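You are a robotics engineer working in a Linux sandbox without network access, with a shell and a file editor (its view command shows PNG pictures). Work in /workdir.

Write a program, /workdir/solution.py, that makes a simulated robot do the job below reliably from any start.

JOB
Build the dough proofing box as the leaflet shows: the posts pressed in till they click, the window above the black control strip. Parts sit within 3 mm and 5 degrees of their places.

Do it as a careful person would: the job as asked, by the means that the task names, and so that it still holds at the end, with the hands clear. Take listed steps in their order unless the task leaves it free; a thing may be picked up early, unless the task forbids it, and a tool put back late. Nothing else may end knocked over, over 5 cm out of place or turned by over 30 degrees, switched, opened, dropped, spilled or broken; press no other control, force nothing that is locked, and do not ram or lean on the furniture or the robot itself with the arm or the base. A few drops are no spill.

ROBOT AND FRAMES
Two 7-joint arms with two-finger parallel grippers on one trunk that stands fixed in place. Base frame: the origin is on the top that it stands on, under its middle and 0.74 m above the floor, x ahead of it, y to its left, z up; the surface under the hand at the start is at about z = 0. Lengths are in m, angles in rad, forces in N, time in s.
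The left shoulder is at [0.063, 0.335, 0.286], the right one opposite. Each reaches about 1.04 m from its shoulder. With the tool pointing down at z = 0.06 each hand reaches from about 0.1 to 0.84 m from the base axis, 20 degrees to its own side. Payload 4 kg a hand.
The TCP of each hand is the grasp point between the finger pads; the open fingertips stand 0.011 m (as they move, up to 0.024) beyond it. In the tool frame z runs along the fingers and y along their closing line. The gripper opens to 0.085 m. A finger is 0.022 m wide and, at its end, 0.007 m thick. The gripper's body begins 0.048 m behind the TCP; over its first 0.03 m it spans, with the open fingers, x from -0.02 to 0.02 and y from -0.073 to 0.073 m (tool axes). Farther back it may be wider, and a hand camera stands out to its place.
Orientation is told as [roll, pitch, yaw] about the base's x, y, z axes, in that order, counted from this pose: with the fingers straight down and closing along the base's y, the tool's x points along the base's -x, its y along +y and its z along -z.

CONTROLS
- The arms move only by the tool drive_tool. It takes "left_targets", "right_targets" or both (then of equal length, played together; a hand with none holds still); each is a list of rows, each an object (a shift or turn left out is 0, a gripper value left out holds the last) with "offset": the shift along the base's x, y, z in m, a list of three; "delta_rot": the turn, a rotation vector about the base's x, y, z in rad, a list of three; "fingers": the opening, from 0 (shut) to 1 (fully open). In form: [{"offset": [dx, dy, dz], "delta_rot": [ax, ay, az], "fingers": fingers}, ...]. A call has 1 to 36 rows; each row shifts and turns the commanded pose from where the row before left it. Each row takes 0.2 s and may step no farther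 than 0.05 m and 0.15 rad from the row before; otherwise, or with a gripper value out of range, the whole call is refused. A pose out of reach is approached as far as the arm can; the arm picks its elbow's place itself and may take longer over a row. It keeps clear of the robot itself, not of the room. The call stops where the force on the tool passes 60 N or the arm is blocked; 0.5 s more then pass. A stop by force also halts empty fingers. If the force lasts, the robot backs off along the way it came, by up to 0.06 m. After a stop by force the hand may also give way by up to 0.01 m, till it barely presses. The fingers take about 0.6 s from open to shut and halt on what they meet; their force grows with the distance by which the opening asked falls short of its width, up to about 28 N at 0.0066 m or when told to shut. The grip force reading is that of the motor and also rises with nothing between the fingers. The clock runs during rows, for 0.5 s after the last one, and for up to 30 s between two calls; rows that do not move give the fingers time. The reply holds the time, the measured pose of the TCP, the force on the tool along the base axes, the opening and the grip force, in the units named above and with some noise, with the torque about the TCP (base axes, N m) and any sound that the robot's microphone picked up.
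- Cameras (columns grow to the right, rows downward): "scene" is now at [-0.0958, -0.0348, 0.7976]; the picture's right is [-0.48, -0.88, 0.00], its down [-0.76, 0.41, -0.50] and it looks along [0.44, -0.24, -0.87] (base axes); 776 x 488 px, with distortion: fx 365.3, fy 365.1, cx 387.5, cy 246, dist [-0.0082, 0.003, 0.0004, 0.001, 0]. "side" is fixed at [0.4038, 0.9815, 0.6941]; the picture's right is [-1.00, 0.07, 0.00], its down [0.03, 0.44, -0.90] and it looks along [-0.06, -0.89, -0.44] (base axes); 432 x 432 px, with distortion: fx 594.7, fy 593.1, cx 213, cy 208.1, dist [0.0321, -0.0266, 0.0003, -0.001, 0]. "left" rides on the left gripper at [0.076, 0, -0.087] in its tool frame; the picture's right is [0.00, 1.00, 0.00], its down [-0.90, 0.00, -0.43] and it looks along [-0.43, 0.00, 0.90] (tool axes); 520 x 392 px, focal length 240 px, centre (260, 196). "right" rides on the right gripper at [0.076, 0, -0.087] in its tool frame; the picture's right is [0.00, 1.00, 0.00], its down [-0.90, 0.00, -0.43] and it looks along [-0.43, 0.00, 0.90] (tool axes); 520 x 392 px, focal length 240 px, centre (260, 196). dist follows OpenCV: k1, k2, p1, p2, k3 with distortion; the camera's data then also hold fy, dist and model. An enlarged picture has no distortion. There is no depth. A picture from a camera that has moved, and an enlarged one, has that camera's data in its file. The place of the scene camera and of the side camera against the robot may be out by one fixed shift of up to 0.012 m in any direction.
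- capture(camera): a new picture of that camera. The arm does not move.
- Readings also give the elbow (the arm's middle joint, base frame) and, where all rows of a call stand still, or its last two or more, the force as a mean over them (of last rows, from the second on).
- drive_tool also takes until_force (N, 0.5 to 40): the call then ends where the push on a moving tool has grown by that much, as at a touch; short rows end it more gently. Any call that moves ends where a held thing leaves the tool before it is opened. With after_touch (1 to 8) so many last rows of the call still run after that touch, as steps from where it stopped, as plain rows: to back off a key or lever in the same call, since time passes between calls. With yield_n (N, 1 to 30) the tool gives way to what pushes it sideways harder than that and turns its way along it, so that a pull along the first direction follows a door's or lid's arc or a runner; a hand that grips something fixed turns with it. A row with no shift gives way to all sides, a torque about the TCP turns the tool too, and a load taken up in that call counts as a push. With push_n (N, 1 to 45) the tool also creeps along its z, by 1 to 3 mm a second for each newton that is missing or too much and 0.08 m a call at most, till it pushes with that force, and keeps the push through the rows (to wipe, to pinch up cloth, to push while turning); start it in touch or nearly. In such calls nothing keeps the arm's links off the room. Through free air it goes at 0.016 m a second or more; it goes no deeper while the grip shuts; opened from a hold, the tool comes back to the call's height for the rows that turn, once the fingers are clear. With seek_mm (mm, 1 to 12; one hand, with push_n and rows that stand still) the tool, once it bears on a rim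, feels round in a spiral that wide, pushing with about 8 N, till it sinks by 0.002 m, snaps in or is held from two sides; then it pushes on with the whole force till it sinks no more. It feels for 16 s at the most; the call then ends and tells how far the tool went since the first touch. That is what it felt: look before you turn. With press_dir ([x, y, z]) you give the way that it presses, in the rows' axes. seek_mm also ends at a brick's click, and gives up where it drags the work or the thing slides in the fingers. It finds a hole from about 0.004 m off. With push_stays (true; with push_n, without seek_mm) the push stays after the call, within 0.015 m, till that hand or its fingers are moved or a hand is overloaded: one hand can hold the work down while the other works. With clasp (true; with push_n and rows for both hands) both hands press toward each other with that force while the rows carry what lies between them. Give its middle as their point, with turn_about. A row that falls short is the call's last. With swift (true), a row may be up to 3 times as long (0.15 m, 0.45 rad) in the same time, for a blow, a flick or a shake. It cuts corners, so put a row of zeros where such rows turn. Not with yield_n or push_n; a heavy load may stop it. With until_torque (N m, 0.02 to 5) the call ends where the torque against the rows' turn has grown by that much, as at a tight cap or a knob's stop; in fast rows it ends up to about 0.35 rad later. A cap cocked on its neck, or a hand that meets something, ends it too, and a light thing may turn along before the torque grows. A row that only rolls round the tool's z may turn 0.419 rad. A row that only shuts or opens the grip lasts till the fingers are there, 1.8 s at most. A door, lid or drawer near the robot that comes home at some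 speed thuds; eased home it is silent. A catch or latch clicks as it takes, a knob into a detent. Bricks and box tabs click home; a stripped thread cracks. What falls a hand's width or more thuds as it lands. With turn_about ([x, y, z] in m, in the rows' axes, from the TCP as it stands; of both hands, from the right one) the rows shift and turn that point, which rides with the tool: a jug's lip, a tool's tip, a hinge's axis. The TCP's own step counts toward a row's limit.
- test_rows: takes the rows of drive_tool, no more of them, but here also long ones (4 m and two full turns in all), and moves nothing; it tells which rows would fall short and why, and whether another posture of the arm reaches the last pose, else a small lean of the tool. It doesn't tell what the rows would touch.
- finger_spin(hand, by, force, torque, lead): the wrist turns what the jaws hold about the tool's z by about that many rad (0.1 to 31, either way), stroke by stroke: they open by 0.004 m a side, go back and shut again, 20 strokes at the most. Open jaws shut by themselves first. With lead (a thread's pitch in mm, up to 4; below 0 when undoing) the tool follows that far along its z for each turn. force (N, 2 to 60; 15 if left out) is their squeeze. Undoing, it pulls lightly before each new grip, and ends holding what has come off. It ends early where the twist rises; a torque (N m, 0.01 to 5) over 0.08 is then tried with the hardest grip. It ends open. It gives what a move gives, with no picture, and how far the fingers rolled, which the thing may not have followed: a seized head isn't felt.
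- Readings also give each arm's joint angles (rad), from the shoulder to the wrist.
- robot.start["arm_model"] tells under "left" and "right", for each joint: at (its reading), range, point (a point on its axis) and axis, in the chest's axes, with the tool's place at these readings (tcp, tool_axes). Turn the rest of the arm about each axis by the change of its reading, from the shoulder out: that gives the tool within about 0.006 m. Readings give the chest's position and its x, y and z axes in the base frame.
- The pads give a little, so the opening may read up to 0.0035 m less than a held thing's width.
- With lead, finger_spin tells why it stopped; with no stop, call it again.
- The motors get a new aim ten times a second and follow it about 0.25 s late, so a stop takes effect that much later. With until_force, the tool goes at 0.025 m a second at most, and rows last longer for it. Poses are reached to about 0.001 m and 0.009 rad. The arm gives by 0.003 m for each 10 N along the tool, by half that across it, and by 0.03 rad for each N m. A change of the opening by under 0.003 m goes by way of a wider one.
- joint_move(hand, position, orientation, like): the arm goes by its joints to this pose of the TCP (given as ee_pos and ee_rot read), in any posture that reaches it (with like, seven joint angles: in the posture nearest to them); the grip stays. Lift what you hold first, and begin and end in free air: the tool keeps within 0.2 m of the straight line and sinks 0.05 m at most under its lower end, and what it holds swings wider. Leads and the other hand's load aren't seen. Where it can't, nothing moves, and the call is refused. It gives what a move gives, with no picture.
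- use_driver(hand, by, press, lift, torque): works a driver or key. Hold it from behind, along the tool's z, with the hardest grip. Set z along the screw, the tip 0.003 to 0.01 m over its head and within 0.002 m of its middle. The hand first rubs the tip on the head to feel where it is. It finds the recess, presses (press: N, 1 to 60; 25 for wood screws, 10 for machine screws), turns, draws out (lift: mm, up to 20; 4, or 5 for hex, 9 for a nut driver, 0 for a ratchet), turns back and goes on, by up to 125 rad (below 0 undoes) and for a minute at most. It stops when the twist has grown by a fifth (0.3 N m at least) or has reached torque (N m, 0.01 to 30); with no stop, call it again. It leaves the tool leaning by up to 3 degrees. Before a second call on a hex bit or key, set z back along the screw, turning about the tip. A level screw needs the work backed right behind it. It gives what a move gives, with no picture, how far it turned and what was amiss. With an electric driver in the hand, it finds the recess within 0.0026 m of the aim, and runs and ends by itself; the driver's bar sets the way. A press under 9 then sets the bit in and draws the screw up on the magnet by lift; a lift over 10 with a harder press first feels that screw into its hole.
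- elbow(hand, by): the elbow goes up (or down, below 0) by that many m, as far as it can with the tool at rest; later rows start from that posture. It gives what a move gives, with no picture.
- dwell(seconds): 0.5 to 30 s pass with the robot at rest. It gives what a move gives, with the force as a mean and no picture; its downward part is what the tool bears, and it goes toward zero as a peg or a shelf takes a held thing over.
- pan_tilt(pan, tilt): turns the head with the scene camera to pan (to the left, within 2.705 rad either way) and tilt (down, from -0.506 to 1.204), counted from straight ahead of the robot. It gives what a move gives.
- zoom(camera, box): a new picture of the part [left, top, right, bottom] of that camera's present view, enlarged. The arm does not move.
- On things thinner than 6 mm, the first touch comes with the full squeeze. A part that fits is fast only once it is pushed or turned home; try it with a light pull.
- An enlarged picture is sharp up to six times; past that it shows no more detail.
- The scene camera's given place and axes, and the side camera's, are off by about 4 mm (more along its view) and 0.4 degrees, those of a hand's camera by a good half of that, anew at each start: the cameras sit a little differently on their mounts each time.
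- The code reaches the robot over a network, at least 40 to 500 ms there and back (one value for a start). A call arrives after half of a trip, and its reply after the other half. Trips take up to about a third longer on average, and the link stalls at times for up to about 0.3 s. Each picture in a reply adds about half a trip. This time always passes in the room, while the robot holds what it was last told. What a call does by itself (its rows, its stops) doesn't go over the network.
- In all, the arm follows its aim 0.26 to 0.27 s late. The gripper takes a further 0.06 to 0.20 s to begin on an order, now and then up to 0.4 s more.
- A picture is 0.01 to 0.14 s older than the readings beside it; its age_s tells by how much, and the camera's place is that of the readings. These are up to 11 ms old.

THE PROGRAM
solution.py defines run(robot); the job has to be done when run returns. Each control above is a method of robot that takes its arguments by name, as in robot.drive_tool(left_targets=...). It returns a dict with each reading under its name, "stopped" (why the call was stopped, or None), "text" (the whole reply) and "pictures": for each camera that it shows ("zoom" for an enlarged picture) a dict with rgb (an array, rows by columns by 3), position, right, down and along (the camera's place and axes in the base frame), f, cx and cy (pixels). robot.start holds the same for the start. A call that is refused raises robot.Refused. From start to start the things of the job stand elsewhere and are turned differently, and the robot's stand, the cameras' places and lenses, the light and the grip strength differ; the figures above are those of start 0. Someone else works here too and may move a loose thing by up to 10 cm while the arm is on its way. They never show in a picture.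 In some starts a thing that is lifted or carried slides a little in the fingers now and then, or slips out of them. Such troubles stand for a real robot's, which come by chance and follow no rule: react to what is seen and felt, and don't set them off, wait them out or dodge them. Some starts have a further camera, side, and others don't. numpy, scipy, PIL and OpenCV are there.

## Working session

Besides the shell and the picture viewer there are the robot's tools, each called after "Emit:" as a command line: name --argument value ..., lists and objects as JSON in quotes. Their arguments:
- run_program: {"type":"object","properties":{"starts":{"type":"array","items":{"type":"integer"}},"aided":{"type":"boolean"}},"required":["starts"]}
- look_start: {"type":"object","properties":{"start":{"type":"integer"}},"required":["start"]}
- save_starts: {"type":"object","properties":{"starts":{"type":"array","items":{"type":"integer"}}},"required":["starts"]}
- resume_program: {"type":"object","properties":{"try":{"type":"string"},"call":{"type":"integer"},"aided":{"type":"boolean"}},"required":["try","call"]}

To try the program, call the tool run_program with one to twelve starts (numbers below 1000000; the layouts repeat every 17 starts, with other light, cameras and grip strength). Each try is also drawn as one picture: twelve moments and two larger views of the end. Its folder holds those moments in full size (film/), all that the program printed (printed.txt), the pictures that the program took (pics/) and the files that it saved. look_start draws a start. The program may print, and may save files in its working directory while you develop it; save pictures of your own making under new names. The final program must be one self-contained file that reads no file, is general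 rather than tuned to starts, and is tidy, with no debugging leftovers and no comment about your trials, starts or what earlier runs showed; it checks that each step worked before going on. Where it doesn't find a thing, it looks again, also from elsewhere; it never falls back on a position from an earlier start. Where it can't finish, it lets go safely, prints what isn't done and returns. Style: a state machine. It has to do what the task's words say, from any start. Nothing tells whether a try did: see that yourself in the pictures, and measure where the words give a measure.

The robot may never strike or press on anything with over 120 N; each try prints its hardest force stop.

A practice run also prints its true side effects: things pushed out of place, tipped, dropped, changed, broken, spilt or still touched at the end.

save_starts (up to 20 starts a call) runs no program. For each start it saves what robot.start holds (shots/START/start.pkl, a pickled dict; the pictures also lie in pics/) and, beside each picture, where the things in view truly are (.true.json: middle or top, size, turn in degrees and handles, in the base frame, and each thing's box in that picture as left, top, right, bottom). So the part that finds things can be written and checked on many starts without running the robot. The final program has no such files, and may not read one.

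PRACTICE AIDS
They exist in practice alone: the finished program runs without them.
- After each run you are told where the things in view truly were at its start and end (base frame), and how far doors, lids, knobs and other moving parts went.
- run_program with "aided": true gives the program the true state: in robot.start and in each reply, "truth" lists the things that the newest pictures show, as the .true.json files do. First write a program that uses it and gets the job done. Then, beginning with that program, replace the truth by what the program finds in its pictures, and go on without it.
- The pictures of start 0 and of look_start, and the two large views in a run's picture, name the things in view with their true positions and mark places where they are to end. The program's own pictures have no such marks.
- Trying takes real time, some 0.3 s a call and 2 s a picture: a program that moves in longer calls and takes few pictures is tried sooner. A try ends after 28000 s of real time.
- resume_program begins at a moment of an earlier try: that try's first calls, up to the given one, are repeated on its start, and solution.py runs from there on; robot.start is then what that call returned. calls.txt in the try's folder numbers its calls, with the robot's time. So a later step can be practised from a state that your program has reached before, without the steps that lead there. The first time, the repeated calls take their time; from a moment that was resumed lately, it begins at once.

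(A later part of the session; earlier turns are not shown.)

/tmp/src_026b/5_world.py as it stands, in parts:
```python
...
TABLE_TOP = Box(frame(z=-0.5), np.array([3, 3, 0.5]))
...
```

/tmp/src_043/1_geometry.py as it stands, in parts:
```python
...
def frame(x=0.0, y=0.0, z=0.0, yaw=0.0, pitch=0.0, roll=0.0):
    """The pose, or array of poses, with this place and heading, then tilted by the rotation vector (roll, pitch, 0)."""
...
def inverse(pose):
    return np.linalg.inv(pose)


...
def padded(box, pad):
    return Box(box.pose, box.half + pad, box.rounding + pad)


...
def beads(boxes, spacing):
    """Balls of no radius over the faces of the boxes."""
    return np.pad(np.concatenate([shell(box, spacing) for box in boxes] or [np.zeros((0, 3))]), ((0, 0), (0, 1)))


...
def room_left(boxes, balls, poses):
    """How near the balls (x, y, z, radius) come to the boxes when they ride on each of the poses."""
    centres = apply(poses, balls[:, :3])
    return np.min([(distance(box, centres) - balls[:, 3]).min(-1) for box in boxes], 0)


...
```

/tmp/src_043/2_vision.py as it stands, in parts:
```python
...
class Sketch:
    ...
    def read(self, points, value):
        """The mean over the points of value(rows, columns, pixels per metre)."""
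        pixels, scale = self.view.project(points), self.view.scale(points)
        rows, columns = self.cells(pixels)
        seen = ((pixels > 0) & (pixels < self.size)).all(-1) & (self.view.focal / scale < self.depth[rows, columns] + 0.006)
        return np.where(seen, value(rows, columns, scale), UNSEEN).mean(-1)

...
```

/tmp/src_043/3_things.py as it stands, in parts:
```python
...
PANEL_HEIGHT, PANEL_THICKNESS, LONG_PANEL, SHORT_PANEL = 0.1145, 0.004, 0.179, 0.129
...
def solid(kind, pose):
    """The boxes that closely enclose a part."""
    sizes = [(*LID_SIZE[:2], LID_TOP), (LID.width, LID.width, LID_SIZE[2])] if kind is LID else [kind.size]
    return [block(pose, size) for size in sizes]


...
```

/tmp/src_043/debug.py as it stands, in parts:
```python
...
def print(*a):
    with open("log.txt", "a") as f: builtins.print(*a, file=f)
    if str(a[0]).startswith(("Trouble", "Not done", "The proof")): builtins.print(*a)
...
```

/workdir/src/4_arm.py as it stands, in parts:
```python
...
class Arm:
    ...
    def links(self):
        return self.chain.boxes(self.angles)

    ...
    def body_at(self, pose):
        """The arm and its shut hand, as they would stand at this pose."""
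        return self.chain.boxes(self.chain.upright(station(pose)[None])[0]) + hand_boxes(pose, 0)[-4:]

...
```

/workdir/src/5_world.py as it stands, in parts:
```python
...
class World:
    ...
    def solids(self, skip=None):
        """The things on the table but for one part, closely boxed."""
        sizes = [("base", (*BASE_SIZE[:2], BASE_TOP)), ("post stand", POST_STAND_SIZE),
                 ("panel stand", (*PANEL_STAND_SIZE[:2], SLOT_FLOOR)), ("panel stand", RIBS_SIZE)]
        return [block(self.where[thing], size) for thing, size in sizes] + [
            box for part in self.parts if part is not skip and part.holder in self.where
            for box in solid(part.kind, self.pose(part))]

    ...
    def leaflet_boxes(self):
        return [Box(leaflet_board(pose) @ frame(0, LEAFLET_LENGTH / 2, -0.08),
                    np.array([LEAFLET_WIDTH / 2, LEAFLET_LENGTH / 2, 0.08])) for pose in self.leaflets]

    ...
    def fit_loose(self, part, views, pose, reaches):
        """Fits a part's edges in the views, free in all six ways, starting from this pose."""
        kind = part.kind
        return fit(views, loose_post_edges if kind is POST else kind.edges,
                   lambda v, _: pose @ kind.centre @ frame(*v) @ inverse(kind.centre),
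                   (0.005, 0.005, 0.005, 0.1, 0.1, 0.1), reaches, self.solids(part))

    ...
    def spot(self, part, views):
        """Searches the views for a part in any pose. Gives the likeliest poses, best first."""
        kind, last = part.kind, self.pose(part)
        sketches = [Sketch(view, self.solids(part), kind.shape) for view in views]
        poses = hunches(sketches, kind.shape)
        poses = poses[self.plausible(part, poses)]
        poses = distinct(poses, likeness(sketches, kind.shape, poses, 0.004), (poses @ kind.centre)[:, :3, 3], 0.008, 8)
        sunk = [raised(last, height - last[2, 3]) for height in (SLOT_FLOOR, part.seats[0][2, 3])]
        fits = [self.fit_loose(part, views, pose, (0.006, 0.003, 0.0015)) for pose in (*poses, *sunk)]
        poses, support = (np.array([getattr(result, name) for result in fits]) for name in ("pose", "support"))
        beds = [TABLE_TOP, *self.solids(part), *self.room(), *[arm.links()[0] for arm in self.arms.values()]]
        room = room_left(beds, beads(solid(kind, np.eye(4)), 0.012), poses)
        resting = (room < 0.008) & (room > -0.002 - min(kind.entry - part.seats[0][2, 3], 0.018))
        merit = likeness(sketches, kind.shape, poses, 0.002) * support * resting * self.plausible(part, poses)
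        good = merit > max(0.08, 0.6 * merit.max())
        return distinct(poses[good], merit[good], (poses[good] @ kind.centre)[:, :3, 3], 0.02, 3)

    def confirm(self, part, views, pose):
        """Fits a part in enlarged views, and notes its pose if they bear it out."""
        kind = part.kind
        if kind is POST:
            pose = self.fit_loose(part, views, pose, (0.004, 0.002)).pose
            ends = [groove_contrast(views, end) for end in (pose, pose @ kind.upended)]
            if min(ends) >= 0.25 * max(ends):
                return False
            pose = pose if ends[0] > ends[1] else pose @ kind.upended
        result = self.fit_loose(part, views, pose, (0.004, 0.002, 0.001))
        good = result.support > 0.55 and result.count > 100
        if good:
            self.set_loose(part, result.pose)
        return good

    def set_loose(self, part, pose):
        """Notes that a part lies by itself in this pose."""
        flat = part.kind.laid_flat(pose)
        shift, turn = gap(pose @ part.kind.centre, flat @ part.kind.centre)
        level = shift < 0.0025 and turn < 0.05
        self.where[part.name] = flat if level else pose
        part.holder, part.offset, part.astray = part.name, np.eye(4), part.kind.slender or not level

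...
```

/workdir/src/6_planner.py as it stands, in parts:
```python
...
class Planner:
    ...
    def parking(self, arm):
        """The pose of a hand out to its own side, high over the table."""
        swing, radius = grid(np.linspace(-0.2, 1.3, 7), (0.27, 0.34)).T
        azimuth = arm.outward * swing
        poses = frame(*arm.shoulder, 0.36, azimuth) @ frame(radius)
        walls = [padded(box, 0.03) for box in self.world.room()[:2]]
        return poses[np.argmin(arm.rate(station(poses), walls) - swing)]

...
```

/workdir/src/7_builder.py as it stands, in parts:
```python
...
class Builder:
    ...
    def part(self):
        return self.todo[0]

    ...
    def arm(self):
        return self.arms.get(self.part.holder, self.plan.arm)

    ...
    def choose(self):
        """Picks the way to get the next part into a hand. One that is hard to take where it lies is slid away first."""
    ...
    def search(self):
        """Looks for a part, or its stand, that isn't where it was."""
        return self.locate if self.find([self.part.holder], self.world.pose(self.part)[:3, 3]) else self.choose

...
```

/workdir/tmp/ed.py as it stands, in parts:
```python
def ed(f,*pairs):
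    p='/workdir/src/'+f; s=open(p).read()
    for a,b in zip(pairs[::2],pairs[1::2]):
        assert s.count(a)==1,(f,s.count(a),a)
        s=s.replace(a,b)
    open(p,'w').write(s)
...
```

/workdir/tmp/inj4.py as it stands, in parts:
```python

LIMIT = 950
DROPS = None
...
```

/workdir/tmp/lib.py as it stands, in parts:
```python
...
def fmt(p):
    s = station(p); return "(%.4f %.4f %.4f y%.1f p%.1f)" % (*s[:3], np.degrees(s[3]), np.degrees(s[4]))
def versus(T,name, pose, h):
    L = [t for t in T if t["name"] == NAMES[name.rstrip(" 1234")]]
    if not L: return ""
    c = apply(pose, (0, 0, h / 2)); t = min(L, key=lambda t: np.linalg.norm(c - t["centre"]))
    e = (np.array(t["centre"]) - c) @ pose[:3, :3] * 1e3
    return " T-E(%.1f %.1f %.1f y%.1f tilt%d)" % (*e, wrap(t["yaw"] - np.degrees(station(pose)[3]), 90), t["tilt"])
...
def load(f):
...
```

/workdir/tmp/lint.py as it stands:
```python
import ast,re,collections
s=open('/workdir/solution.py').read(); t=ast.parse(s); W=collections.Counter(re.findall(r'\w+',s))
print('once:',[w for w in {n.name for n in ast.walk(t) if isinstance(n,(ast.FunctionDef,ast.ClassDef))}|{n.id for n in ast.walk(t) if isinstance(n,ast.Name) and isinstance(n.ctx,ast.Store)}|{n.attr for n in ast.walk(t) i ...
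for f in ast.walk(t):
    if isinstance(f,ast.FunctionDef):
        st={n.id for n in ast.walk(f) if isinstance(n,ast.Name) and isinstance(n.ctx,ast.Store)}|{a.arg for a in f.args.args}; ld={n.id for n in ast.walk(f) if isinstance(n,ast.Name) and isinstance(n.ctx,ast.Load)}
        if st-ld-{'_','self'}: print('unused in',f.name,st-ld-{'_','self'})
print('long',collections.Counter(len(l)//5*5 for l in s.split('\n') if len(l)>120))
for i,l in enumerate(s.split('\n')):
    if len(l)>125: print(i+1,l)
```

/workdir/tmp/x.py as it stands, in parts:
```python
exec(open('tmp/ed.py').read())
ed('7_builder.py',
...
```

View /workdir/tmp/a.png

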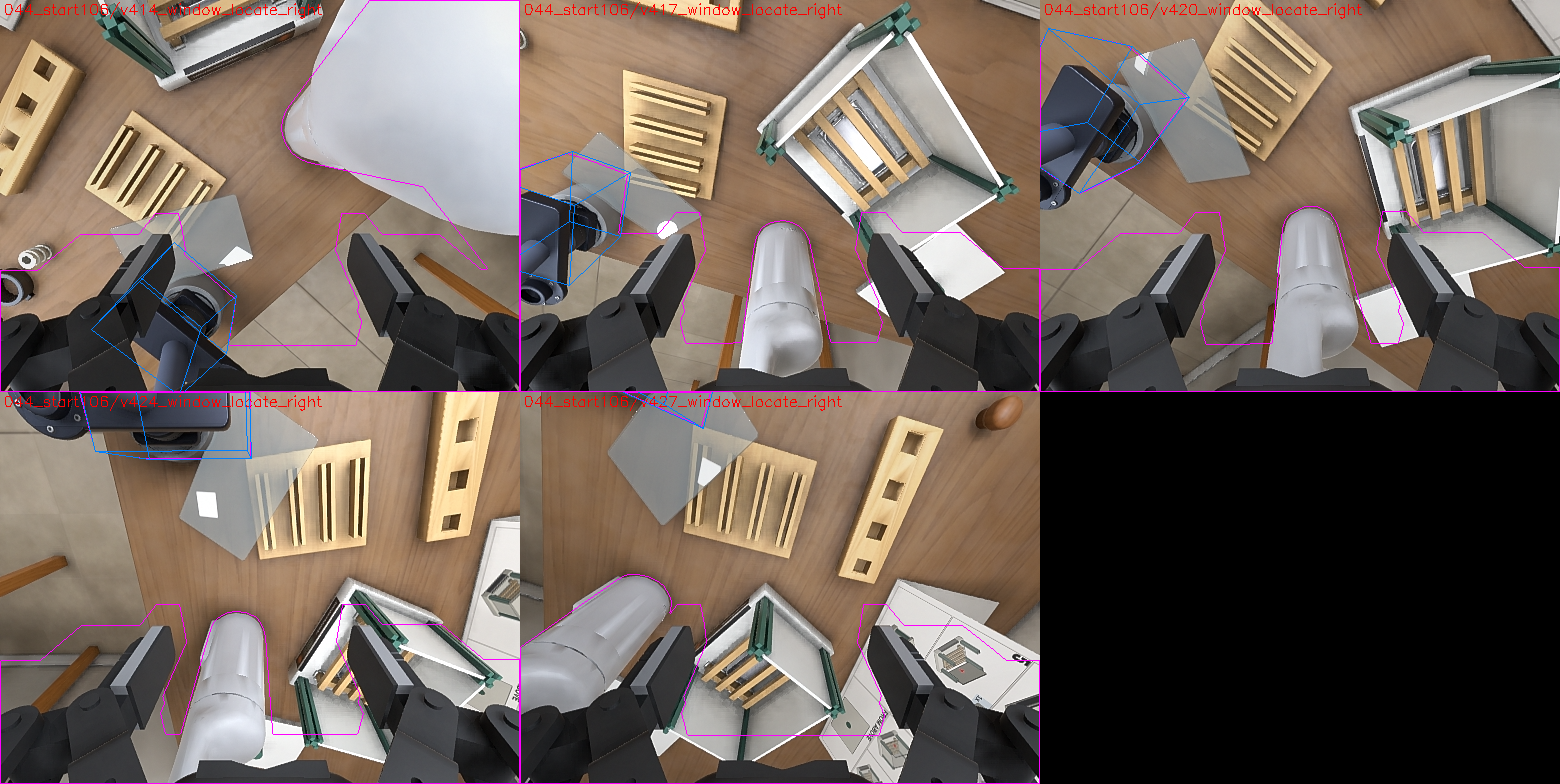

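```bash
cd /workdir && cat > tmp/e16.py <<'E'
exec(open('/workdir/tmp/lib.py').read())
S_=[load('044_start106:%d'%n) for n in (414,417,420,424,427)]
s=S_[-1]; w=s.w; part=s.part
P=w.spot(part,[x.v for x in S_])
for p in P: print(fmt(p@part.kind.centre),versus(s.T,'window',p,PANEL_HEIGHT))
b=s.b; PL=b.planner; b.eyes.calibrated={'left','right'}
for a in b.arms.values(): PL.at_rest[a.side]=[padded(x,0.017) for x in a.body_at(PL.parking(a))]
w.set_loose(part,P[0]); print(b.choose().__name__,b.plan.cost,b.plan.arm.side,w.leeway,getattr(b.plan,'shift',''))
E
python3 tmp/e16.py 2>&1 | tail -n 4; python3 - <<'E'
exec(open('tmp/ed.py').read())
ed('5_world.py', """        beds = [TABLE_TOP, *self.solids(part), *self.room(), *[arm.links()[0] for arm in self.arms.values()]]
        room = room_left(beds, beads(solid(kind, np.eye(4)), 0.012), poses)
        resting = (room < 0.008) & (room > -0.002 - min(kind.entry - part.seats[0][2, 3], 0.018))
""", """        beds = [TABLE_TOP, *self.solids(part), *self.leaflet_boxes()]
        room = room_left(beds, beads(solid(kind, np.eye(4)), 0.012), poses)
        resting = (room < 0.008) & (room > -0.002 - min(kind.entry - part.seats[0][2, 3], 0.018))
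""", "good = result.support > 0.55 and result.count > 100", "good = result.support > 0.6 and result.weakest > 0.4 and result.count > 100")
E
python3 tmp/e16.py 2>&1 | tail -n 4
cat > tmp/e17.py <<'E'
exec(open('/workdir/tmp/lib.py').read())
import re
from multiprocessing import Pool
jobs=[]
for f in sorted(glob.glob('/workdir/runs/04[0-4]*/log.txt')):
    d=os.path.dirname(f); vs=sorted((int(re.search(r'/v(\d+)_',v)[1]),v) for v in glob.glob(d+'/v*_locate_*.pkl')); last=0
    for l in open(f):
        m=re.search(r'#(\d+) spot',l)
        if m: last=int(m[1])
        m=re.search(r'#(\d+) confirm (\w+) (\S+)/(\d+) \((\S+) (\S+) (\S+) y(\S+) p([^ )]+)(?: r([^)]+))?\)(?:.*TRUE-EST\((\S+) (\S+) (\S+))?',l)
        if m:
            n=int(m[1]); 
            if float(m[3])>0.5: jobs.append((d[14:],n,m[2],[v for k,v in vs if last<k<=n],[float(x or 0) for x in m.groups()[4:10]],m[11] and sum(float(x)**2 for x in m.groups()[10:13])**.5))
            last=n
def one(j):
    d,n,ok,vs,p,e=j
    try:
        S_=[load(v) for v in vs]; s=S_[-1]; kind=s.part.kind
    except Exception as x: return None
    pose=frame(*p[:3],*np.radians(p[3:]))@inverse(kind.centre)
    r=s.w.fit_loose(s.part,[x.v for x in S_],pose,(0.004,0.002,0.001))
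    return (r.weakest,'%s #%d %s %s views %d sup %.2f weak %.2f count %d seen %d err %s'%(d,n,s.part.name,ok,len(vs),r.support,r.weakest,r.count,r.seen,e and round(e)))
with Pool(2) as P: R=[r for r in P.map(one,jobs) if r]
print(len(R)); [print(r[1]) for r in sorted(R)[:16]]; print(); [print(r[1]) for r in R if not r[1].endswith('None') and int(r[1].split()[-1])>8]
E
export OMP_NUM_THREADS=1 OPENBLAS_NUM_THREADS=1; python3 tmp/e17.py
```

```text
(0.0867 -0.0913 0.0806 y-100.0 p28.1)  T-E(-1.1 48.7 30.2 y-21.0 tilt101)
approach 8.070081147169288 right Leeway(lane=0.15, core=1) 
(0.0749 -0.0752 0.0271 y-133.2 p18.1)  T-E(-0.2 -0.1 0.0 y12.2 tilt101)
scoop 17.748535486758477 right Leeway(lane=0.15, core=1) 
95
041_start99 #487 side panel 2 True views 4 sup 0.58 weak 0.01 count 189 seen 325 err 29
043_start93 #400 side panel 1 True views 5 sup 0.74 weak 0.03 count 373 seen 507 err 4
043_start95 #328 side panel 1 True views 5 sup 0.88 weak 0.04 count 693 seen 785 err 1
043_start95 #361 side panel 1 True views 5 sup 0.79 weak 0.06 count 663 seen 838 err 0
044_start103 #299 back panel True views 5 sup 0.81 weak 0.07 count 728 seen 898 err 1
044_start118 #375 window True views 5 sup 0.73 weak 0.09 count 738 seen 1008 err 3
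041_start91 #416 side panel 1 True views 5 sup 0.79 weak 0.11 count 642 seen 810 err 1
041_start95 #326 back panel True views 5 sup 0.89 weak 0.11 count 837 seen 940 err 1
041_start97 #436 side panel 1 True views 5 sup 0.87 weak 0.11 count 724 seen 833 err 1
041_start86 #344 side panel 2 True views 5 sup 0.83 weak 0.12 count 665 seen 805 err 1
043_start97 #328 back panel True views 5 sup 0.82 weak 0.12 count 811 seen 985 err 0
044_start107 #282 back panel True views 5 sup 0.74 weak 0.19 count 735 seen 988 err 2
043_start94 #307 side panel 1 True views 5 sup 0.89 weak 0.21 count 520 seen 583 err 1
041_start86 #435 window True views 5 sup 0.90 weak 0.27 count 686 seen 763 err 1
041_start95 #406 side panel 1 True views 5 sup 0.85 weak 0.27 count 710 seen 840 err 1
044_start103 #339 back panel True views 5 sup 0.80 weak 0.29 count 803 seen 1008 err 1

041_start89 #378 post 3 False views 5 sup 0.80 weak 0.38 count 89 seen 111 err 147
041_start89 #409 post 3 True views 5 sup 0.67 weak 0.31 count 247 seen 370 err 116
041_start99 #487 side panel 2 True views 4 sup 0.58 weak 0.01 count 189 seen 325 err 29
043_start1008 #138 post 1 False views 5 sup 0.60 weak 0.38 count 75 seen 124 err 229
044_start106 #488 window False views 5 sup 0.32 weak 0.29 count 148 seen 460 err 373
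044_start106 #821 window True views 5 sup 0.40 weak 0.29 count 315 seen 781 err 592
```

```bash
cd /workdir && python3 - <<'E'
exec(open('tmp/ed.py').read())
ed('5_world.py', "good = result.support > 0.6 and result.weakest > 0.4 and result.count > 100", "good = result.support > 0.6 and result.count > 100")
E
./build.sh clean && python3 tmp/lint.py; sed -i 's/^LIMIT = 950/LIMIT = 850/' tmp/inj4.py; ./build.sh tmp/inj4.py
```

```text
2479 solution.py
once: []
long Counter({120: 23, 125: 8})
1217 # As a rule, and at need: how far beyond the stands' middle a hand may go low, and how much of a slid part has to pass freely.
2648 solution.py
```

Emit:
run_program --starts '[102,106,118,119,120,123,125,129,131,133]' --aided true

```text
start 102: the program ran to its end; ended at 939 s after 463 calls; force stops 0; side effects: none; picture: runs/045_start102/film.png
truly, at the start (base frame, m): proofer base middle [0.264, -0.251, 0.02], turned 158.0 degrees; water pan middle [0.336, -0.731, 0.008], turned -141.0 degrees; slatted rack middle [0.5, -0.672, 0.015], turned 120.0 degrees; proofer lid middle [0.206, -0.542, 0.019], turned 170.0 degrees; clear window panel middle [0.209, 0.02, 0.065], turned -108.0 degrees; short side panel middle [0.249, 0.007, 0.065], turned -108.0 degrees; short side panel middle [0.289, -0.007, 0.065], turned -108.0 degrees; long back panel middle [0.329, -0.02, 0.065], turned -108.0 degrees; corner post middle [0.461, 0.189, 0.076], turned -103.0 degrees; corner post middle [0.448, 0.135, 0.076], turned -103.0 degrees; corner post middle [0.436, 0.082, 0.076], turned -103.0 degrees; corner post middle [0.423, 0.028, 0.076], turned -103.0 degrees; leaflet middle [0.607, -0.252, 0.133], turned -95.0 degrees; post stand middle [0.442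, 0.108, 0.013], turned -103.0 degrees; panel stand middle [0.269, 0.0, 0.015], turned -108.0 degrees
truly, at the end (base frame, m): proofer base middle [0.264, -0.252, 0.02], turned 158.0 degrees; water pan middle [0.263, -0.252, 0.042], turned 158.0 degrees; slatted rack middle [0.263, -0.252, 0.049], turned 158.0 degrees; proofer lid middle [0.264, -0.253, 0.16], turned 158.0 degrees; clear window panel middle [0.289, -0.187, 0.091], turned -22.0 degrees; short side panel middle [0.176, -0.216, 0.091], turned 68.0 degrees; short side panel middle [0.352, -0.288, 0.091], turned -112.0 degrees; long back panel middle [0.237, -0.317, 0.091], turned 158.0 degrees; corner post middle [0.15, -0.282, 0.082], turned 68.0 degrees; corner post middle [0.201, -0.152, 0.082], turned -112.0 degrees; corner post middle [0.378, -0.222, 0.082], turned 68.0 degrees; corner post middle [0.326, -0.352, 0.082], turned 158.0 degrees; grind spacer middle [0.269, 0.505, 0.005], turned -90.0 degrees; cone burr middle [0.269, 0.43, 0.012], turned -90.0 degrees; bearing bush middle [0.359, 0.485, 0.016], turned -90.0 degrees
Trouble: the post 2 has left the fingers
Trouble: the back panel has left the fingers
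The proofing box is built.

start 106: the program ran to its end; ended at 942 s after 436 calls; force stops 0; side effects: none; picture: runs/045_start106/film.png
truly, at the start (base frame, m): proofer base middle [0.279, -0.353, 0.02], turned -113.0 degrees; water pan middle [0.314, -0.913, 0.008], turned -104.0 degrees; slatted rack middle [0.374, -0.648, 0.015], turned -157.0 degrees; proofer lid middle [0.09, -0.632, 0.019], turned -18.0 degrees; clear window panel middle [0.11, -0.113, 0.065], turned -82.0 degrees; short side panel middle [0.152, -0.107, 0.065], turned -82.0 degrees; short side panel middle [0.193, -0.101, 0.065], turned -82.0 degrees; long back panel middle [0.235, -0.096, 0.065], turned -82.0 degrees; corner post middle [0.341, 0.036, 0.076], turned -81.0 degrees; corner post middle [0.35, -0.018, 0.076], turned -81.0 degrees; corner post middle [0.358, -0.073, 0.076], turned -81.0 degrees; corner post middle [0.366, -0.127, 0.076], turned -81.0 degrees; post stand middle [0.354, -0.045, 0.013], turned -81.0 degrees; crank knob middle [0.419, 0.1, 0.021], turned 90.0 degrees; leaflet middle [0.567, -0.32, 0.133], turned -81.0 degrees; spindle middle [0.429, 0.195, 0.085], turned -90.0 degrees
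truly, at the end (base frame, m): proofer base middle [0.278, -0.353, 0.02], turned -114.0 degrees; water pan middle [0.279, -0.353, 0.042], turned -114.0 degrees; slatted rack middle [0.279, -0.352, 0.049], turned -114.0 degrees; proofer lid middle [0.09, -0.632, 0.019], turned -18.0 degrees; clear window panel middle [0.31, 0.159, 0.019], turned 80.0 degrees; short side panel middle [0.24, -0.439, 0.091], turned 157.0 degrees; short side panel middle [0.315, -0.265, 0.091], turned 156.0 degrees; long back panel middle [0.343, -0.381, 0.091], turned -114.0 degrees; corner post middle [0.176, -0.412, 0.082], turned -23.0 degrees; corner post middle [0.252, -0.238, 0.082], turned -113.0 degrees; corner post middle [0.305, -0.468, 0.082], turned 156.0 degrees; corner post middle [0.38, -0.293, 0.082], turned 156.0 degrees; panel stand middle [0.172, -0.104, 0.015], turned -82.0 degrees; mill foot middle [0.299, 0.53, 0.075], turned -90.0 degrees
Trouble: the pan has left the fingers
Trouble: the post 1 has left the fingers
Trouble: the window has left the fingers
Trouble: the right arm has no clear way
Trouble: the right arm has no clear way
Trouble: the right arm has no clear way
Trouble: the right arm has no clear way
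Trouble: the right arm has no clear way
Trouble: the right arm has no clear way
Trouble: the right arm has no clear way
Trouble: the right arm has no clear way
Trouble: the right arm has no clear way
Trouble: the right arm has no clear way
Trouble: the right arm has no clear way
Trouble: the right arm has no clear way
Trouble: the right arm has no clear way
Trouble: the right arm has no clear way
Trouble: the right arm has no clear way
Trouble: the right arm has no clear way
Trouble: too many tries with the window
Trouble: the right arm has no clear way
Not done: window, lid

start 118: the program ran to its end; ended at 811 s after 427 calls; force stops 0; side effects: none; picture: runs/045_start118/film.png
truly, at the start (base frame, m): proofer base middle [0.292, -0.201, 0.02], turned 106.0 degrees; water pan middle [0.462, -0.436, 0.008], turned -138.0 degrees; slatted rack middle [0.502, -0.622, 0.015], turned -124.0 degrees; proofer lid middle [0.231, -0.515, 0.019], turned 150.0 degrees; clear window panel middle [0.169, 0.063, 0.065], turned -88.0 degrees; short side panel middle [0.211, 0.064, 0.065], turned -88.0 degrees; short side panel middle [0.253, 0.066, 0.065], turned -88.0 degrees; long back panel middle [0.295, 0.067, 0.065], turned -88.0 degrees; corner post middle [0.42, 0.162, 0.076], turned -83.0 degrees; corner post middle [0.426, 0.108, 0.076], turned -83.0 degrees; corner post middle [0.432, 0.053, 0.076], turned -83.0 degrees; corner post middle [0.439, -0.002, 0.076], turned -83.0 degrees; leaflet middle [0.635, -0.143, 0.133], turned -95.0 degrees; post stand middle [0.429, 0.08, 0.013], turned -83.0 degrees; crank knob middle [0.469, 0.25, 0.021], turned 90.0 degrees; panel stand middle [0.232, 0.065, 0.015], turned -88.0 degrees
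truly, at the end (base frame, m): proofer base middle [0.292, -0.201, 0.02], turned 106.0 degrees; water pan middle [0.294, -0.202, 0.042], turned -74.0 degrees; slatted rack middle [0.292, -0.201, 0.049], turned -74.0 degrees; proofer lid middle [0.293, -0.201, 0.16], turned -74.0 degrees; clear window panel middle [0.361, -0.183, 0.091], turned -74.0 degrees; short side panel middle [0.319, -0.293, 0.091], turned -164.0 degrees; short side panel middle [0.268, -0.109, 0.091], turned 16.0 degrees; long back panel middle [0.225, -0.22, 0.091], turned -74.0 degrees; corner post middle [0.251, -0.312, 0.082], turned -74.0 degrees; corner post middle [0.199, -0.129, 0.082], turned -75.0 degrees; corner post middle [0.334, -0.091, 0.082], turned -164.0 degrees; corner post middle [0.385, -0.274, 0.082], turned -164.0 degrees; mill foot middle [0.349, 0.68, 0.075], turned -90.0 degrees; grind spacer middle [0.269, 0.505, 0.005], turned -90.0 degrees; cone burr middle [0.269, 0.43, 0.012], turned -90.0 degrees; bearing bush middle [0.359, 0.485, 0.016], turned -90.0 degrees
Trouble: the post 3 has left the fingers
Trouble: the window has left the fingers
The proofing box is built.

start 119: the program ran to its end; ended at 2211 s after 852 calls; force stops 0; side effects: proof post0 is still touched; picture: runs/045_start119/film.png
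truly, at the start (base frame, m): proofer base middle [0.264, -0.251, 0.02], turned 158.0 degrees; water pan middle [0.336, -0.731, 0.008], turned -141.0 degrees; slatted rack middle [0.5, -0.672, 0.015], turned 120.0 degrees; proofer lid middle [0.206, -0.542, 0.019], turned 170.0 degrees; clear window panel middle [0.209, 0.02, 0.065], turned -108.0 degrees; short side panel middle [0.249, 0.007, 0.065], turned -108.0 degrees; short side panel middle [0.289, -0.007, 0.065], turned -108.0 degrees; long back panel middle [0.329, -0.02, 0.065], turned -108.0 degrees; corner post middle [0.461, 0.189, 0.076], turned -103.0 degrees; corner post middle [0.448, 0.135, 0.076], turned -103.0 degrees; corner post middle [0.436, 0.082, 0.076], turned -103.0 degrees; corner post middle [0.423, 0.028, 0.076], turned -103.0 degrees; leaflet middle [0.607, -0.252, 0.133], turned -95.0 degrees; post stand middle [0.442, 0.108, 0.013], turned -103.0 degrees; panel stand middle [0.269, 0.0, 0.015], turned -108.0 degrees; crank knob middle [0.469, 0.25, 0.021], turned 90.0 degrees
truly, at the end (base frame, m): proofer base middle [0.264, -0.252, 0.02], turned 158.0 degrees; water pan middle [0.263, -0.252, 0.042], turned 158.0 degrees; slatted rack middle [0.263, -0.252, 0.049], turned 158.0 degrees; proofer lid middle [0.208, -0.548, 0.019], turned 169.0 degrees; clear window panel middle [0.209, 0.02, 0.065], turned -108.0 degrees; short side panel middle [0.251, 0.013, 0.065], turned -109.0 degrees; short side panel middle [0.289, -0.006, 0.065], turned -108.0 degrees; long back panel middle [0.329, -0.02, 0.065], turned -108.0 degrees; corner post middle [0.401, 0.226, 0.026], turned -140.0 degrees; corner post middle [0.202, -0.151, 0.082], turned -113.0 degrees; corner post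 middle [0.378, -0.223, 0.082], turned 158.0 degrees; corner post middle [0.325, -0.353, 0.082], turned 158.0 degrees; crank knob middle [0.469, 0.25, 0.021], turned 90.0 degrees; spindle cap middle [0.382, 0.291, 0.009], turned 88.0 degrees; post stand middle [0.444, 0.108, 0.013], turned -103.0 degrees; thumb nut middle [0.369, 0.34, 0.009], turned 90.0 degrees
Trouble: the pan has left the fingers
Trouble: the post 3 won't go in
Trouble: the post 3 won't go in
Trouble: the post 3 won't go in
Trouble: the post 3 won't go in
Trouble: the post 3 won't go in
Trouble: the post 3 has left the fingers
Trouble: the post 4 has left the fingers
                ~^^^^^^^^^^^^^^^^^^^^
  File "solution.py", line 2601, in _
    if D.n - getattr(D, "first", 0) > globals().get("LIMIT", 1300): raise SystemError("call limit")
                                                                    ^^^^^^^^^^^^^^^^^^^^^^^^^^^^^^^
SystemError: call limit

start 120: the program ran to its end; ended at 1047 s after 443 calls; force stops 0; side effects: none; picture: runs/045_start120/film.png
truly, at the start (base frame, m): proofer base middle [0.314, -0.047, 0.02], turned 127.0 degrees; water pan middle [0.313, -0.541, 0.008], turned -102.0 degrees; slatted rack middle [0.553, -0.348, 0.015], turned -136.0 degrees; proofer lid middle [0.27, -0.321, 0.019], turned 7.0 degrees; clear window panel middle [0.205, 0.246, 0.065], turned -90.0 degrees; short side panel middle [0.247, 0.246, 0.065], turned -90.0 degrees; short side panel middle [0.289, 0.246, 0.065], turned -90.0 degrees; long back panel middle [0.331, 0.245, 0.065], turned -90.0 degrees; corner post middle [0.428, 0.32, 0.076], turned -75.0 degrees; corner post middle [0.442, 0.267, 0.076], turned -75.0 degrees; corner post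 middle [0.456, 0.213, 0.076], turned -75.0 degrees; corner post middle [0.471, 0.16, 0.076], turned -75.0 degrees; post stand middle [0.449, 0.24, 0.013], turned -75.0 degrees; panel stand middle [0.268, 0.246, 0.015], turned -90.0 degrees; leaflet middle [0.644, -0.007, 0.133], turned -92.0 degrees; crank knob middle [0.469, 0.45, 0.021], turned 90.0 degrees
truly, at the end (base frame, m): proofer base middle [0.314, -0.047, 0.02], turned 127.0 degrees; water pan middle [0.315, -0.047, 0.042], turned -53.0 degrees; slatted rack middle [0.314, -0.046, 0.049], turned -53.0 degrees; proofer lid middle [0.315, -0.047, 0.16], turned -53.0 degrees; clear window panel middle [0.371, -0.005, 0.091], turned -53.0 degrees; short side panel middle [0.371, -0.122, 0.091], turned -143.0 degrees; short side panel middle [0.256, 0.029, 0.091], turned -143.0 degrees; long back panel middle [0.257, -0.088, 0.091], turned -53.0 degrees; corner post middle [0.201, -0.013, 0.082], turned -53.0 degrees; corner post middle [0.315, -0.165, 0.082], turned -53.0 degrees; corner post middle [0.313, 0.071, 0.082], turned -53.0 degrees; corner post middle [0.427, -0.081, 0.082], turned -53.0 degrees; cone burr middle [0.269, 0.63, 0.012], turned -90.0 degrees; grind spacer middle [0.269, 0.705, 0.005], turned -90.0 degrees; ring burr middle [0.279, 0.54, 0.01], turned -90.0 degrees; bearing bush middle [0.359, 0.685, 0.016], turned -90.0 degrees
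Trouble: the post 1 has left the fingers
Trouble: the side panel 1 has left the fingers
The proofing box is built.

start 123: the program ran to its end; ended at 915 s after 460 calls; force stops 0; side effects: none; picture: runs/045_start123/film.png
truly, at the start (base frame, m): proofer base middle [0.279, -0.353, 0.02], turned -113.0 degrees; water pan middle [0.314, -0.913, 0.008], turned -104.0 degrees; slatted rack middle [0.374, -0.648, 0.015], turned -157.0 degrees; proofer lid middle [0.09, -0.632, 0.019], turned -18.0 degrees; clear window panel middle [0.11, -0.113, 0.065], turned -82.0 degrees; short side panel middle [0.152, -0.107, 0.065], turned -82.0 degrees; short side panel middle [0.193, -0.101, 0.065], turned -82.0 degrees; long back panel middle [0.235, -0.096, 0.065], turned -82.0 degrees; corner post middle [0.341, 0.036, 0.076], turned -81.0 degrees; corner post middle [0.35, -0.018, 0.076], turned -81.0 degrees; corner post middle [0.358, -0.073, 0.076], turned -81.0 degrees; corner post middle [0.366, -0.127, 0.076], turned -81.0 degrees; post stand middle [0.354, -0.045, 0.013], turned -81.0 degrees; crank knob middle [0.419, 0.1, 0.021], turned 90.0 degrees; spindle cap middle [0.319, 0.12, 0.009], turned 90.0 degrees; spindle middle [0.429, 0.195, 0.085], turned -90.0 degrees
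truly, at the end (base frame, m): proofer base middle [0.278, -0.353, 0.02], turned -113.0 degrees; water pan middle [0.277, -0.353, 0.042], turned -113.0 degrees; slatted rack middle [0.279, -0.353, 0.049], turned -113.0 degrees; proofer lid middle [0.28, -0.353, 0.16], turned 67.0 degrees; clear window panel middle [0.214, -0.325, 0.091], turned -113.0 degrees; short side panel middle [0.24, -0.44, 0.091], turned 157.0 degrees; short side panel middle [0.316, -0.266, 0.091], turned 157.0 degrees; long back panel middle [0.342, -0.381, 0.091], turned -113.0 degrees; corner post middle [0.177, -0.412, 0.082], turned -23.0 degrees; corner post middle [0.252, -0.238, 0.082], turned 66.0 degrees; corner post middle [0.38, -0.293, 0.082], turned 157.0 degrees; corner post middle [0.305, -0.468, 0.082], turned 156.0 degrees; flour pan middle [0.254, 0.745, 0.013], turned -90.0 degrees; mill foot middle [0.299, 0.53, 0.075], turned -90.0 degrees
Trouble: the post 3 has left the fingers
Trouble: the side panel 1 has left the fingers
The proofing box is built.

start 125: the program ran to its end; ended at 793 s after 446 calls; force stops 0; side effects: none; picture: runs/045_start125/film.png
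truly, at the start (base frame, m): proofer base middle [0.233, 0.0, 0.02], turned 180.0 degrees; water pan middle [0.271, -0.477, 0.008], turned -63.0 degrees; slatted rack middle [0.441, -0.384, 0.015], turned 85.0 degrees; proofer lid middle [0.253, -0.29, 0.019], turned -92.0 degrees; clear window panel middle [0.199, 0.279, 0.065], turned -51.0 degrees; short side panel middle [0.232, 0.305, 0.065], turned -51.0 degrees; short side panel middle [0.265, 0.332, 0.065], turned -51.0 degrees; long back panel middle [0.297, 0.358, 0.065], turned -51.0 degrees; corner post middle [0.431, 0.371, 0.076], turned -92.0 degrees; corner post middle [0.429, 0.316, 0.076], turned -92.0 degrees; corner post middle [0.427, 0.261, 0.076], turned -92.0 degrees; corner post middle [0.424, 0.206, 0.076], turned -92.0 degrees; leaflet middle [0.593, -0.045, 0.133], turned -90.0 degrees; spindle middle [0.429, 0.595, 0.085], turned -90.0 degrees; crank knob middle [0.419, 0.5, 0.021], turned 90.0 degrees; post stand middle [0.428, 0.288, 0.013], turned -92.0 degrees
truly, at the end (base frame, m): proofer base middle [0.233, 0.0, 0.02], turned 180.0 degrees; water pan middle [0.233, 0.0, 0.042], turned 1.0 degrees; slatted rack middle [0.233, 0.0, 0.049], turned 180.0 degrees; proofer lid middle [0.232, -0.001, 0.16], turned 0.0 degrees; clear window panel middle [0.232, 0.07, 0.091], turned 0.0 degrees; short side panel middle [0.138, 0.001, 0.091], turned -90.0 degrees; short side panel middle [0.328, 0.001, 0.091], turned -90.0 degrees; long back panel middle [0.234, -0.069, 0.091], turned 0.0 degrees; corner post middle [0.138, -0.07, 0.082], turned 180.0 degrees; corner post middle [0.138, 0.07, 0.082], turned 180.0 degrees; corner post middle [0.328, -0.07, 0.082], turned -180.0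 degrees; corner post middle [0.328, 0.07, 0.082], turned -90.0 degrees; ring burr middle [0.229, 0.59, 0.01], turned -90.0 degrees; feed worm middle [0.229, 0.51, 0.016], turned -90.0 degrees; bearing bush middle [0.309, 0.735, 0.016], turned -90.0 degrees; thumb nut middle [0.319, 0.66, 0.009], turned 90.0 degrees
Trouble: the rack has left the fingers
Trouble: the post 2 has left the fingers
The proofing box is built.

start 129: the program ran to its end; ended at 781 s after 427 calls; force stops 0; side effects: none; picture: runs/045_start129/film.png
truly, at the start (base frame, m): proofer base middle [0.341, -0.348, 0.02], turned 16.0 degrees; water pan middle [0.336, -0.829, 0.008], turned 162.0 degrees; slatted rack middle [0.567, -0.703, 0.015], turned -1.0 degrees; proofer lid middle [0.163, -0.643, 0.019], turned 158.0 degrees; clear window panel middle [0.179, -0.062, 0.065], turned -103.0 degrees; short side panel middle [0.219, -0.071, 0.065], turned -103.0 degrees; short side panel middle [0.26, -0.08, 0.065], turned -103.0 degrees; long back panel middle [0.301, -0.09, 0.065], turned -103.0 degrees; corner post middle [0.412, 0.029, 0.076], turned -74.0 degrees; corner post middle [0.427, -0.024, 0.076], turned -74.0 degrees; corner post middle [0.442, -0.077, 0.076], turned -74.0 degrees; corner post middle [0.457, -0.13, 0.076], turned -74.0 degrees; post stand middle [0.434, -0.051, 0.013], turned -74.0 degrees; panel stand middle [0.24, -0.076, 0.015], turned -103.0 degrees; leaflet middle [0.612, -0.215, 0.133], turned -89.0 degrees; crank knob middle [0.469, 0.15, 0.021], turned 90.0 degrees
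truly, at the end (base frame, m): proofer base middle [0.341, -0.348, 0.02], turned 16.0 degrees; water pan middle [0.34, -0.348, 0.042], turned -165.0 degrees; slatted rack middle [0.341, -0.348, 0.049], turned 15.0 degrees; proofer lid middle [0.341, -0.348, 0.16], turned -165.0 degrees; clear window panel middle [0.359, -0.416, 0.091], turned -164.0 degrees; short side panel middle [0.249, -0.374, 0.091], turned 105.0 degrees; short side panel middle [0.432, -0.322, 0.091], turned 106.0 degrees; long back panel middle [0.321, -0.281, 0.091], turned -165.0 degrees; corner post middle [0.23, -0.306, 0.082], turned -74.0 degrees; corner post middle [0.268, -0.441, 0.082], turned -165.0 degrees; corner post middle [0.451, -0.39, 0.082], turned -165.0 degrees; corner post middle [0.413, -0.255, 0.082], turned -164.0 degrees; mill foot middle [0.349, 0.58, 0.075], turned -90.0 degrees
Trouble: the rack has left the fingers
Trouble: the post 4 has left the fingers
The proofing box is built.

start 131: the program ran to its end; ended at 786 s after 436 calls; force stops 0; side effects: none; picture: runs/045_start131/film.png
truly, at the start (base frame, m): proofer base middle [0.231, -0.518, 0.02], turned 142.0 degrees; water pan middle [0.312, -1.044, 0.008], turned -88.0 degrees; slatted rack middle [0.557, -0.856, 0.015], turned -78.0 degrees; proofer lid middle [0.24, -0.823, 0.019], turned -161.0 degrees; clear window panel middle [0.21, -0.216, 0.065], turned -107.0 degrees; short side panel middle [0.25, -0.228, 0.065], turned -107.0 degrees; short side panel middle [0.29, -0.241, 0.065], turned -107.0 degrees; long back panel middle [0.331, -0.253, 0.065], turned -107.0 degrees; corner post middle [0.461, -0.198, 0.076], turned -89.0 degrees; corner post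 middle [0.461, -0.253, 0.076], turned -89.0 degrees; corner post middle [0.462, -0.308, 0.076], turned -89.0 degrees; corner post middle [0.463, -0.363, 0.076], turned -89.0 degrees; spindle middle [0.479, 0.045, 0.085], turned -90.0 degrees; crank knob middle [0.469, -0.05, 0.021], turned 90.0 degrees; leaflet middle [0.632, -0.531, 0.133], turned -94.0 degrees; spindle cap middle [0.369, -0.03, 0.009], turned 90.0 degrees
truly, at the end (base frame, m): proofer base middle [0.231, -0.518, 0.02], turned 141.0 degrees; water pan middle [0.23, -0.518, 0.042], turned 141.0 degrees; slatted rack middle [0.232, -0.518, 0.049], turned 141.0 degrees; proofer lid middle [0.231, -0.518, 0.16], turned 141.0 degrees; clear window panel middle [0.275, -0.464, 0.091], turned 141.0 degrees; short side panel middle [0.157, -0.459, 0.091], turned 51.0 degrees; short side panel middle [0.304, -0.578, 0.091], turned 51.0 degrees; long back panel middle [0.187, -0.573, 0.091], turned 141.0 degrees; corner post middle [0.201, -0.404, 0.082], turned -39.0 degrees; corner post middle [0.113, -0.513, 0.082], turned 141.0 degrees; corner post middle [0.261, -0.632, 0.082], turned -129.0 degrees; corner post middle [0.349, -0.523, 0.082], turned -39.0 degrees
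Trouble: the pan has left the fingers
Trouble: the post 2 has left the fingers
The proofing box is built.

start 133: the program ran to its end; ended at 2114 s after 791 calls; force stops 0; side effects: none; picture: runs/045_start133/film.png
truly, at the start (base frame, m): proofer base middle [0.235, 0.097, 0.02], turned 123.0 degrees; water pan middle [0.349, -0.356, 0.008], turned -12.0 degrees; slatted rack middle [0.457, -0.229, 0.015], turned 9.0 degrees; proofer lid middle [0.117, -0.166, 0.019], turned 174.0 degrees; clear window panel middle [0.209, 0.404, 0.065], turned -80.0 degrees; short side panel middle [0.25, 0.411, 0.065], turned -80.0 degrees; short side panel middle [0.291, 0.418, 0.065], turned -80.0 degrees; long back panel middle [0.333, 0.426, 0.065], turned -80.0 degrees; corner post middle [0.443, 0.52, 0.076], turned -100.0 degrees; corner post middle [0.433, 0.466, 0.076], turned -100.0 degrees; corner post middle [0.424, 0.412, 0.076], turned -100.0 degrees; corner post middle [0.414, 0.358, 0.076], turned -100.0 degrees; post stand middle [0.428, 0.439, 0.013], turned -100.0 degrees; crank knob middle [0.419, 0.6, 0.021], turned 90.0 degrees; leaflet middle [0.57, 0.077, 0.133], turned -99.0 degrees; spindle middle [0.429, 0.695, 0.085], turned -90.0 degrees
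truly, at the end (base frame, m): proofer base middle [0.235, 0.097, 0.02], turned 123.0 degrees; water pan middle [0.235, 0.097, 0.042], turned -57.0 degrees; slatted rack middle [0.235, 0.097, 0.049], turned 123.0 degrees; proofer lid middle [0.235, 0.097, 0.16], turned 123.0 degrees; clear window panel middle [0.295, 0.134, 0.091], turned -57.0 degrees; short side panel middle [0.185, 0.177, 0.091], turned -147.0 degrees; short side panel middle [0.288, 0.017, 0.091], turned -147.0 degrees; long back panel middle [0.176, 0.06, 0.091], turned 123.0 degrees; corner post middle [0.125, 0.139, 0.082], turned 123.0 degrees; corner post middle [0.243, 0.214, 0.082], turned 123.0 degrees; corner post middle [0.346, 0.055, 0.082], turned 123.0 degrees; corner post middle [0.228, -0.021, 0.082], turned -147.0 degrees; feed worm middle [0.229, 0.61, 0.016], turned -90.0 degrees; thumb nut middle [0.319, 0.69, 0.009], turned 90.0 degrees; spindle cap middle [0.319, 0.62, 0.009], turned 90.0 degrees; spindle middle [0.429, 0.695, 0.085], turned -90.0 degrees
Trouble: the left arm has no clear way
Trouble: the post 1 has left the fingers
Trouble: the lid has left the fingers
Trouble: the right arm has no clear way
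Trouble: the right arm has no clear way
Trouble: the right arm has no clear way
Trouble: the right arm has no clear way
Trouble: the right arm has no clear way
Trouble: the right arm has no clear way
Trouble: the right arm has no clear way
Trouble: the right arm has no clear way
Trouble: the right arm has no clear way
Trouble: the right arm has no clear way
Trouble: the right arm has no clear way
Trouble: the right arm has no clear way
Trouble: the right arm has no clear way
Trouble: the right arm has no clear way
The proofing box is built.
```

```bash
cd /workdir && bash tmp/sm2.sh 045 | cut -c1-900
```

```text
== 045_start102
inj 
 LOST post 2#132 locate133 [T 0.43 -0.08 0.068 e1] Fetc-r0 inspect170 PLACED inj inj 
 LOST back panel#246 locate247 [T 0.23 -0.32 0.091 e4] Fetc-r2 inspect286 r1 PLACED r
== 045_start106

 LOST pan#56 locate57 [T 0.31 -0.91 0.009 e1] Fetc-r4 PLACED inj 
 LOST post 1#151 locate152 [T 0.42 -0.43 0.009 e1] Fetc-r14 inspect189 PLACED inj r1 inj 
 LOST window#399 locate400 [F -0.07 -0.08 0.051 e446] {right arm has no clear} recover436 {right arm has no clear} recover436 {right arm has no clear} recover436 {right arm has no clear} recover436 {right arm has no clear} recover436 {right arm has no clear} recover436 {right arm has no clear} recover436 {right arm has no clear} recover436 {right arm has no clear} recover436 {right arm has no clear} recover436 {right arm has no clear} recover436 {right arm has no clear} recover436 {right arm has no clear} recover436 {right arm has no clear} recover436 {right arm has no clear} recover436 {right arm has no clear} recover436 {many tries with the window} give_up436 {right arm has no clear} 
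 Not done: window, lid
== 045_start118
inj 
 LOST post 3#153 locate154 [T 0.43 0.11 0.075 e2] Fetc-l0 inspect194 PLACED inj inj 
 LOST window#338 locate339 [T 0.17 0.04 0.064 e1] Fetc-r1 inspect376 PLACED
== 045_start119

 LOST pan#60 locate61 [T 0.24 -0.73 0.009 e1] Fetc-r2 PLACED inj r6 {post 3 won't go in} recover287 inspect287 r6 {post 3 won't go in} recover371 inspect371 r6 {post 3 won't go in} recover454 inspect454 r6 {post 3 won't go in} recover541 inspect541 r6 {post 3 won't go in} recover629 set_dow629 
 LOST post 3#630 locate631 [T 0.37 -0.57 0.009 e1] Fetc-l9 locate668 [T 0.37 -0.57 0.009 e1] Fetc-l22 locate705 [T 0.38 -0.57 0.009 e1] Drag-r25 locate742 [T 0.42 -0.64 0.009 e2] Fetc-l14 inspect782 PLACED inj 
 LOST post 4#813 locate814 [T 0.40 0.23 0.025 e1] Fetc-l33 
 Traceback (most recent call last):
== 045_start120
inj 
 LOST post 1#103 locate104 [T 0.47 0.16 0.076 e1] Fetc-l0 inspect145 PLACED inj inj 
 LOST side panel 1#279 locate280 [T 0.28 0.20 0.052 e1] Scoo-l15 inspect322 PLACED
== 045_start123
inj 
 LOST post 3#160 locate161 [T 0.23 -0.29 0.044 e1] Fetc-l29 Meet-r5 hand_ov204 inspect216 PLACED inj inj 
 LOST side panel 1#303 locate304 [T 0.19 -0.10 0.065 e1] Fetc-r0 inspect342 PLACED
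== 045_start125
inj 
 LOST rack#79 locate80 [T 0.44 -0.39 0.014 e1] Fetc-r1 PLACED inj 
 LOST post 2#176 locate177 [T 0.40 0.05 0.068 e1] Fetc-l0 inspect214 PLACED inj r
== 045_start129
inj 
 LOST rack#82 locate83 [T 0.57 -0.70 0.014 e1] Fetc-r1 PLACED inj inj 
 LOST post 4#225 locate226 [T 0.41 0.03 0.075 e2] Fetc-l0 inspect263 PLACED
== 045_start131
inj 
 LOST pan#61 locate62 [T 0.30 -0.98 0.009 e1] Fetc-r3 PLACED inj 
 LOST post 2#181 locate182 [T 0.34 -0.69 0.009 e1] Fetc-r9 inspect220 PLACED inj
== 045_start133
search48 {left arm has no clear} recover50 inj 
 LOST post 1#122 locate123 [T 0.42 0.36 0.075 e2] Fetc-l0 inspect161 PLACED inj inj 
 LOST lid#394 locate395 {right arm has no clear} recover415 locate419 {right arm has no clear} recover439 locate443 {right arm has no clear} recover463 locate467 {right arm has no clear} recover487 locate491 {right arm has no clear} recover511 locate515 {right arm has no clear} recover535 locate539 {right arm has no clear} recover559 locate563 {right arm has no clear} recover583 locate587 {right arm has no clear} recover607 locate611 {right arm has no clear} recover631 locate635 {right arm has no clear} recover655 locate659 {right arm has no clear} recover679 locate683 {right arm has no clear} recover703 locate707 {right arm has no clear} recover727 locate731 [T 0.12 -0.17 0.019 e1] Fetc-l1 PLACED
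```

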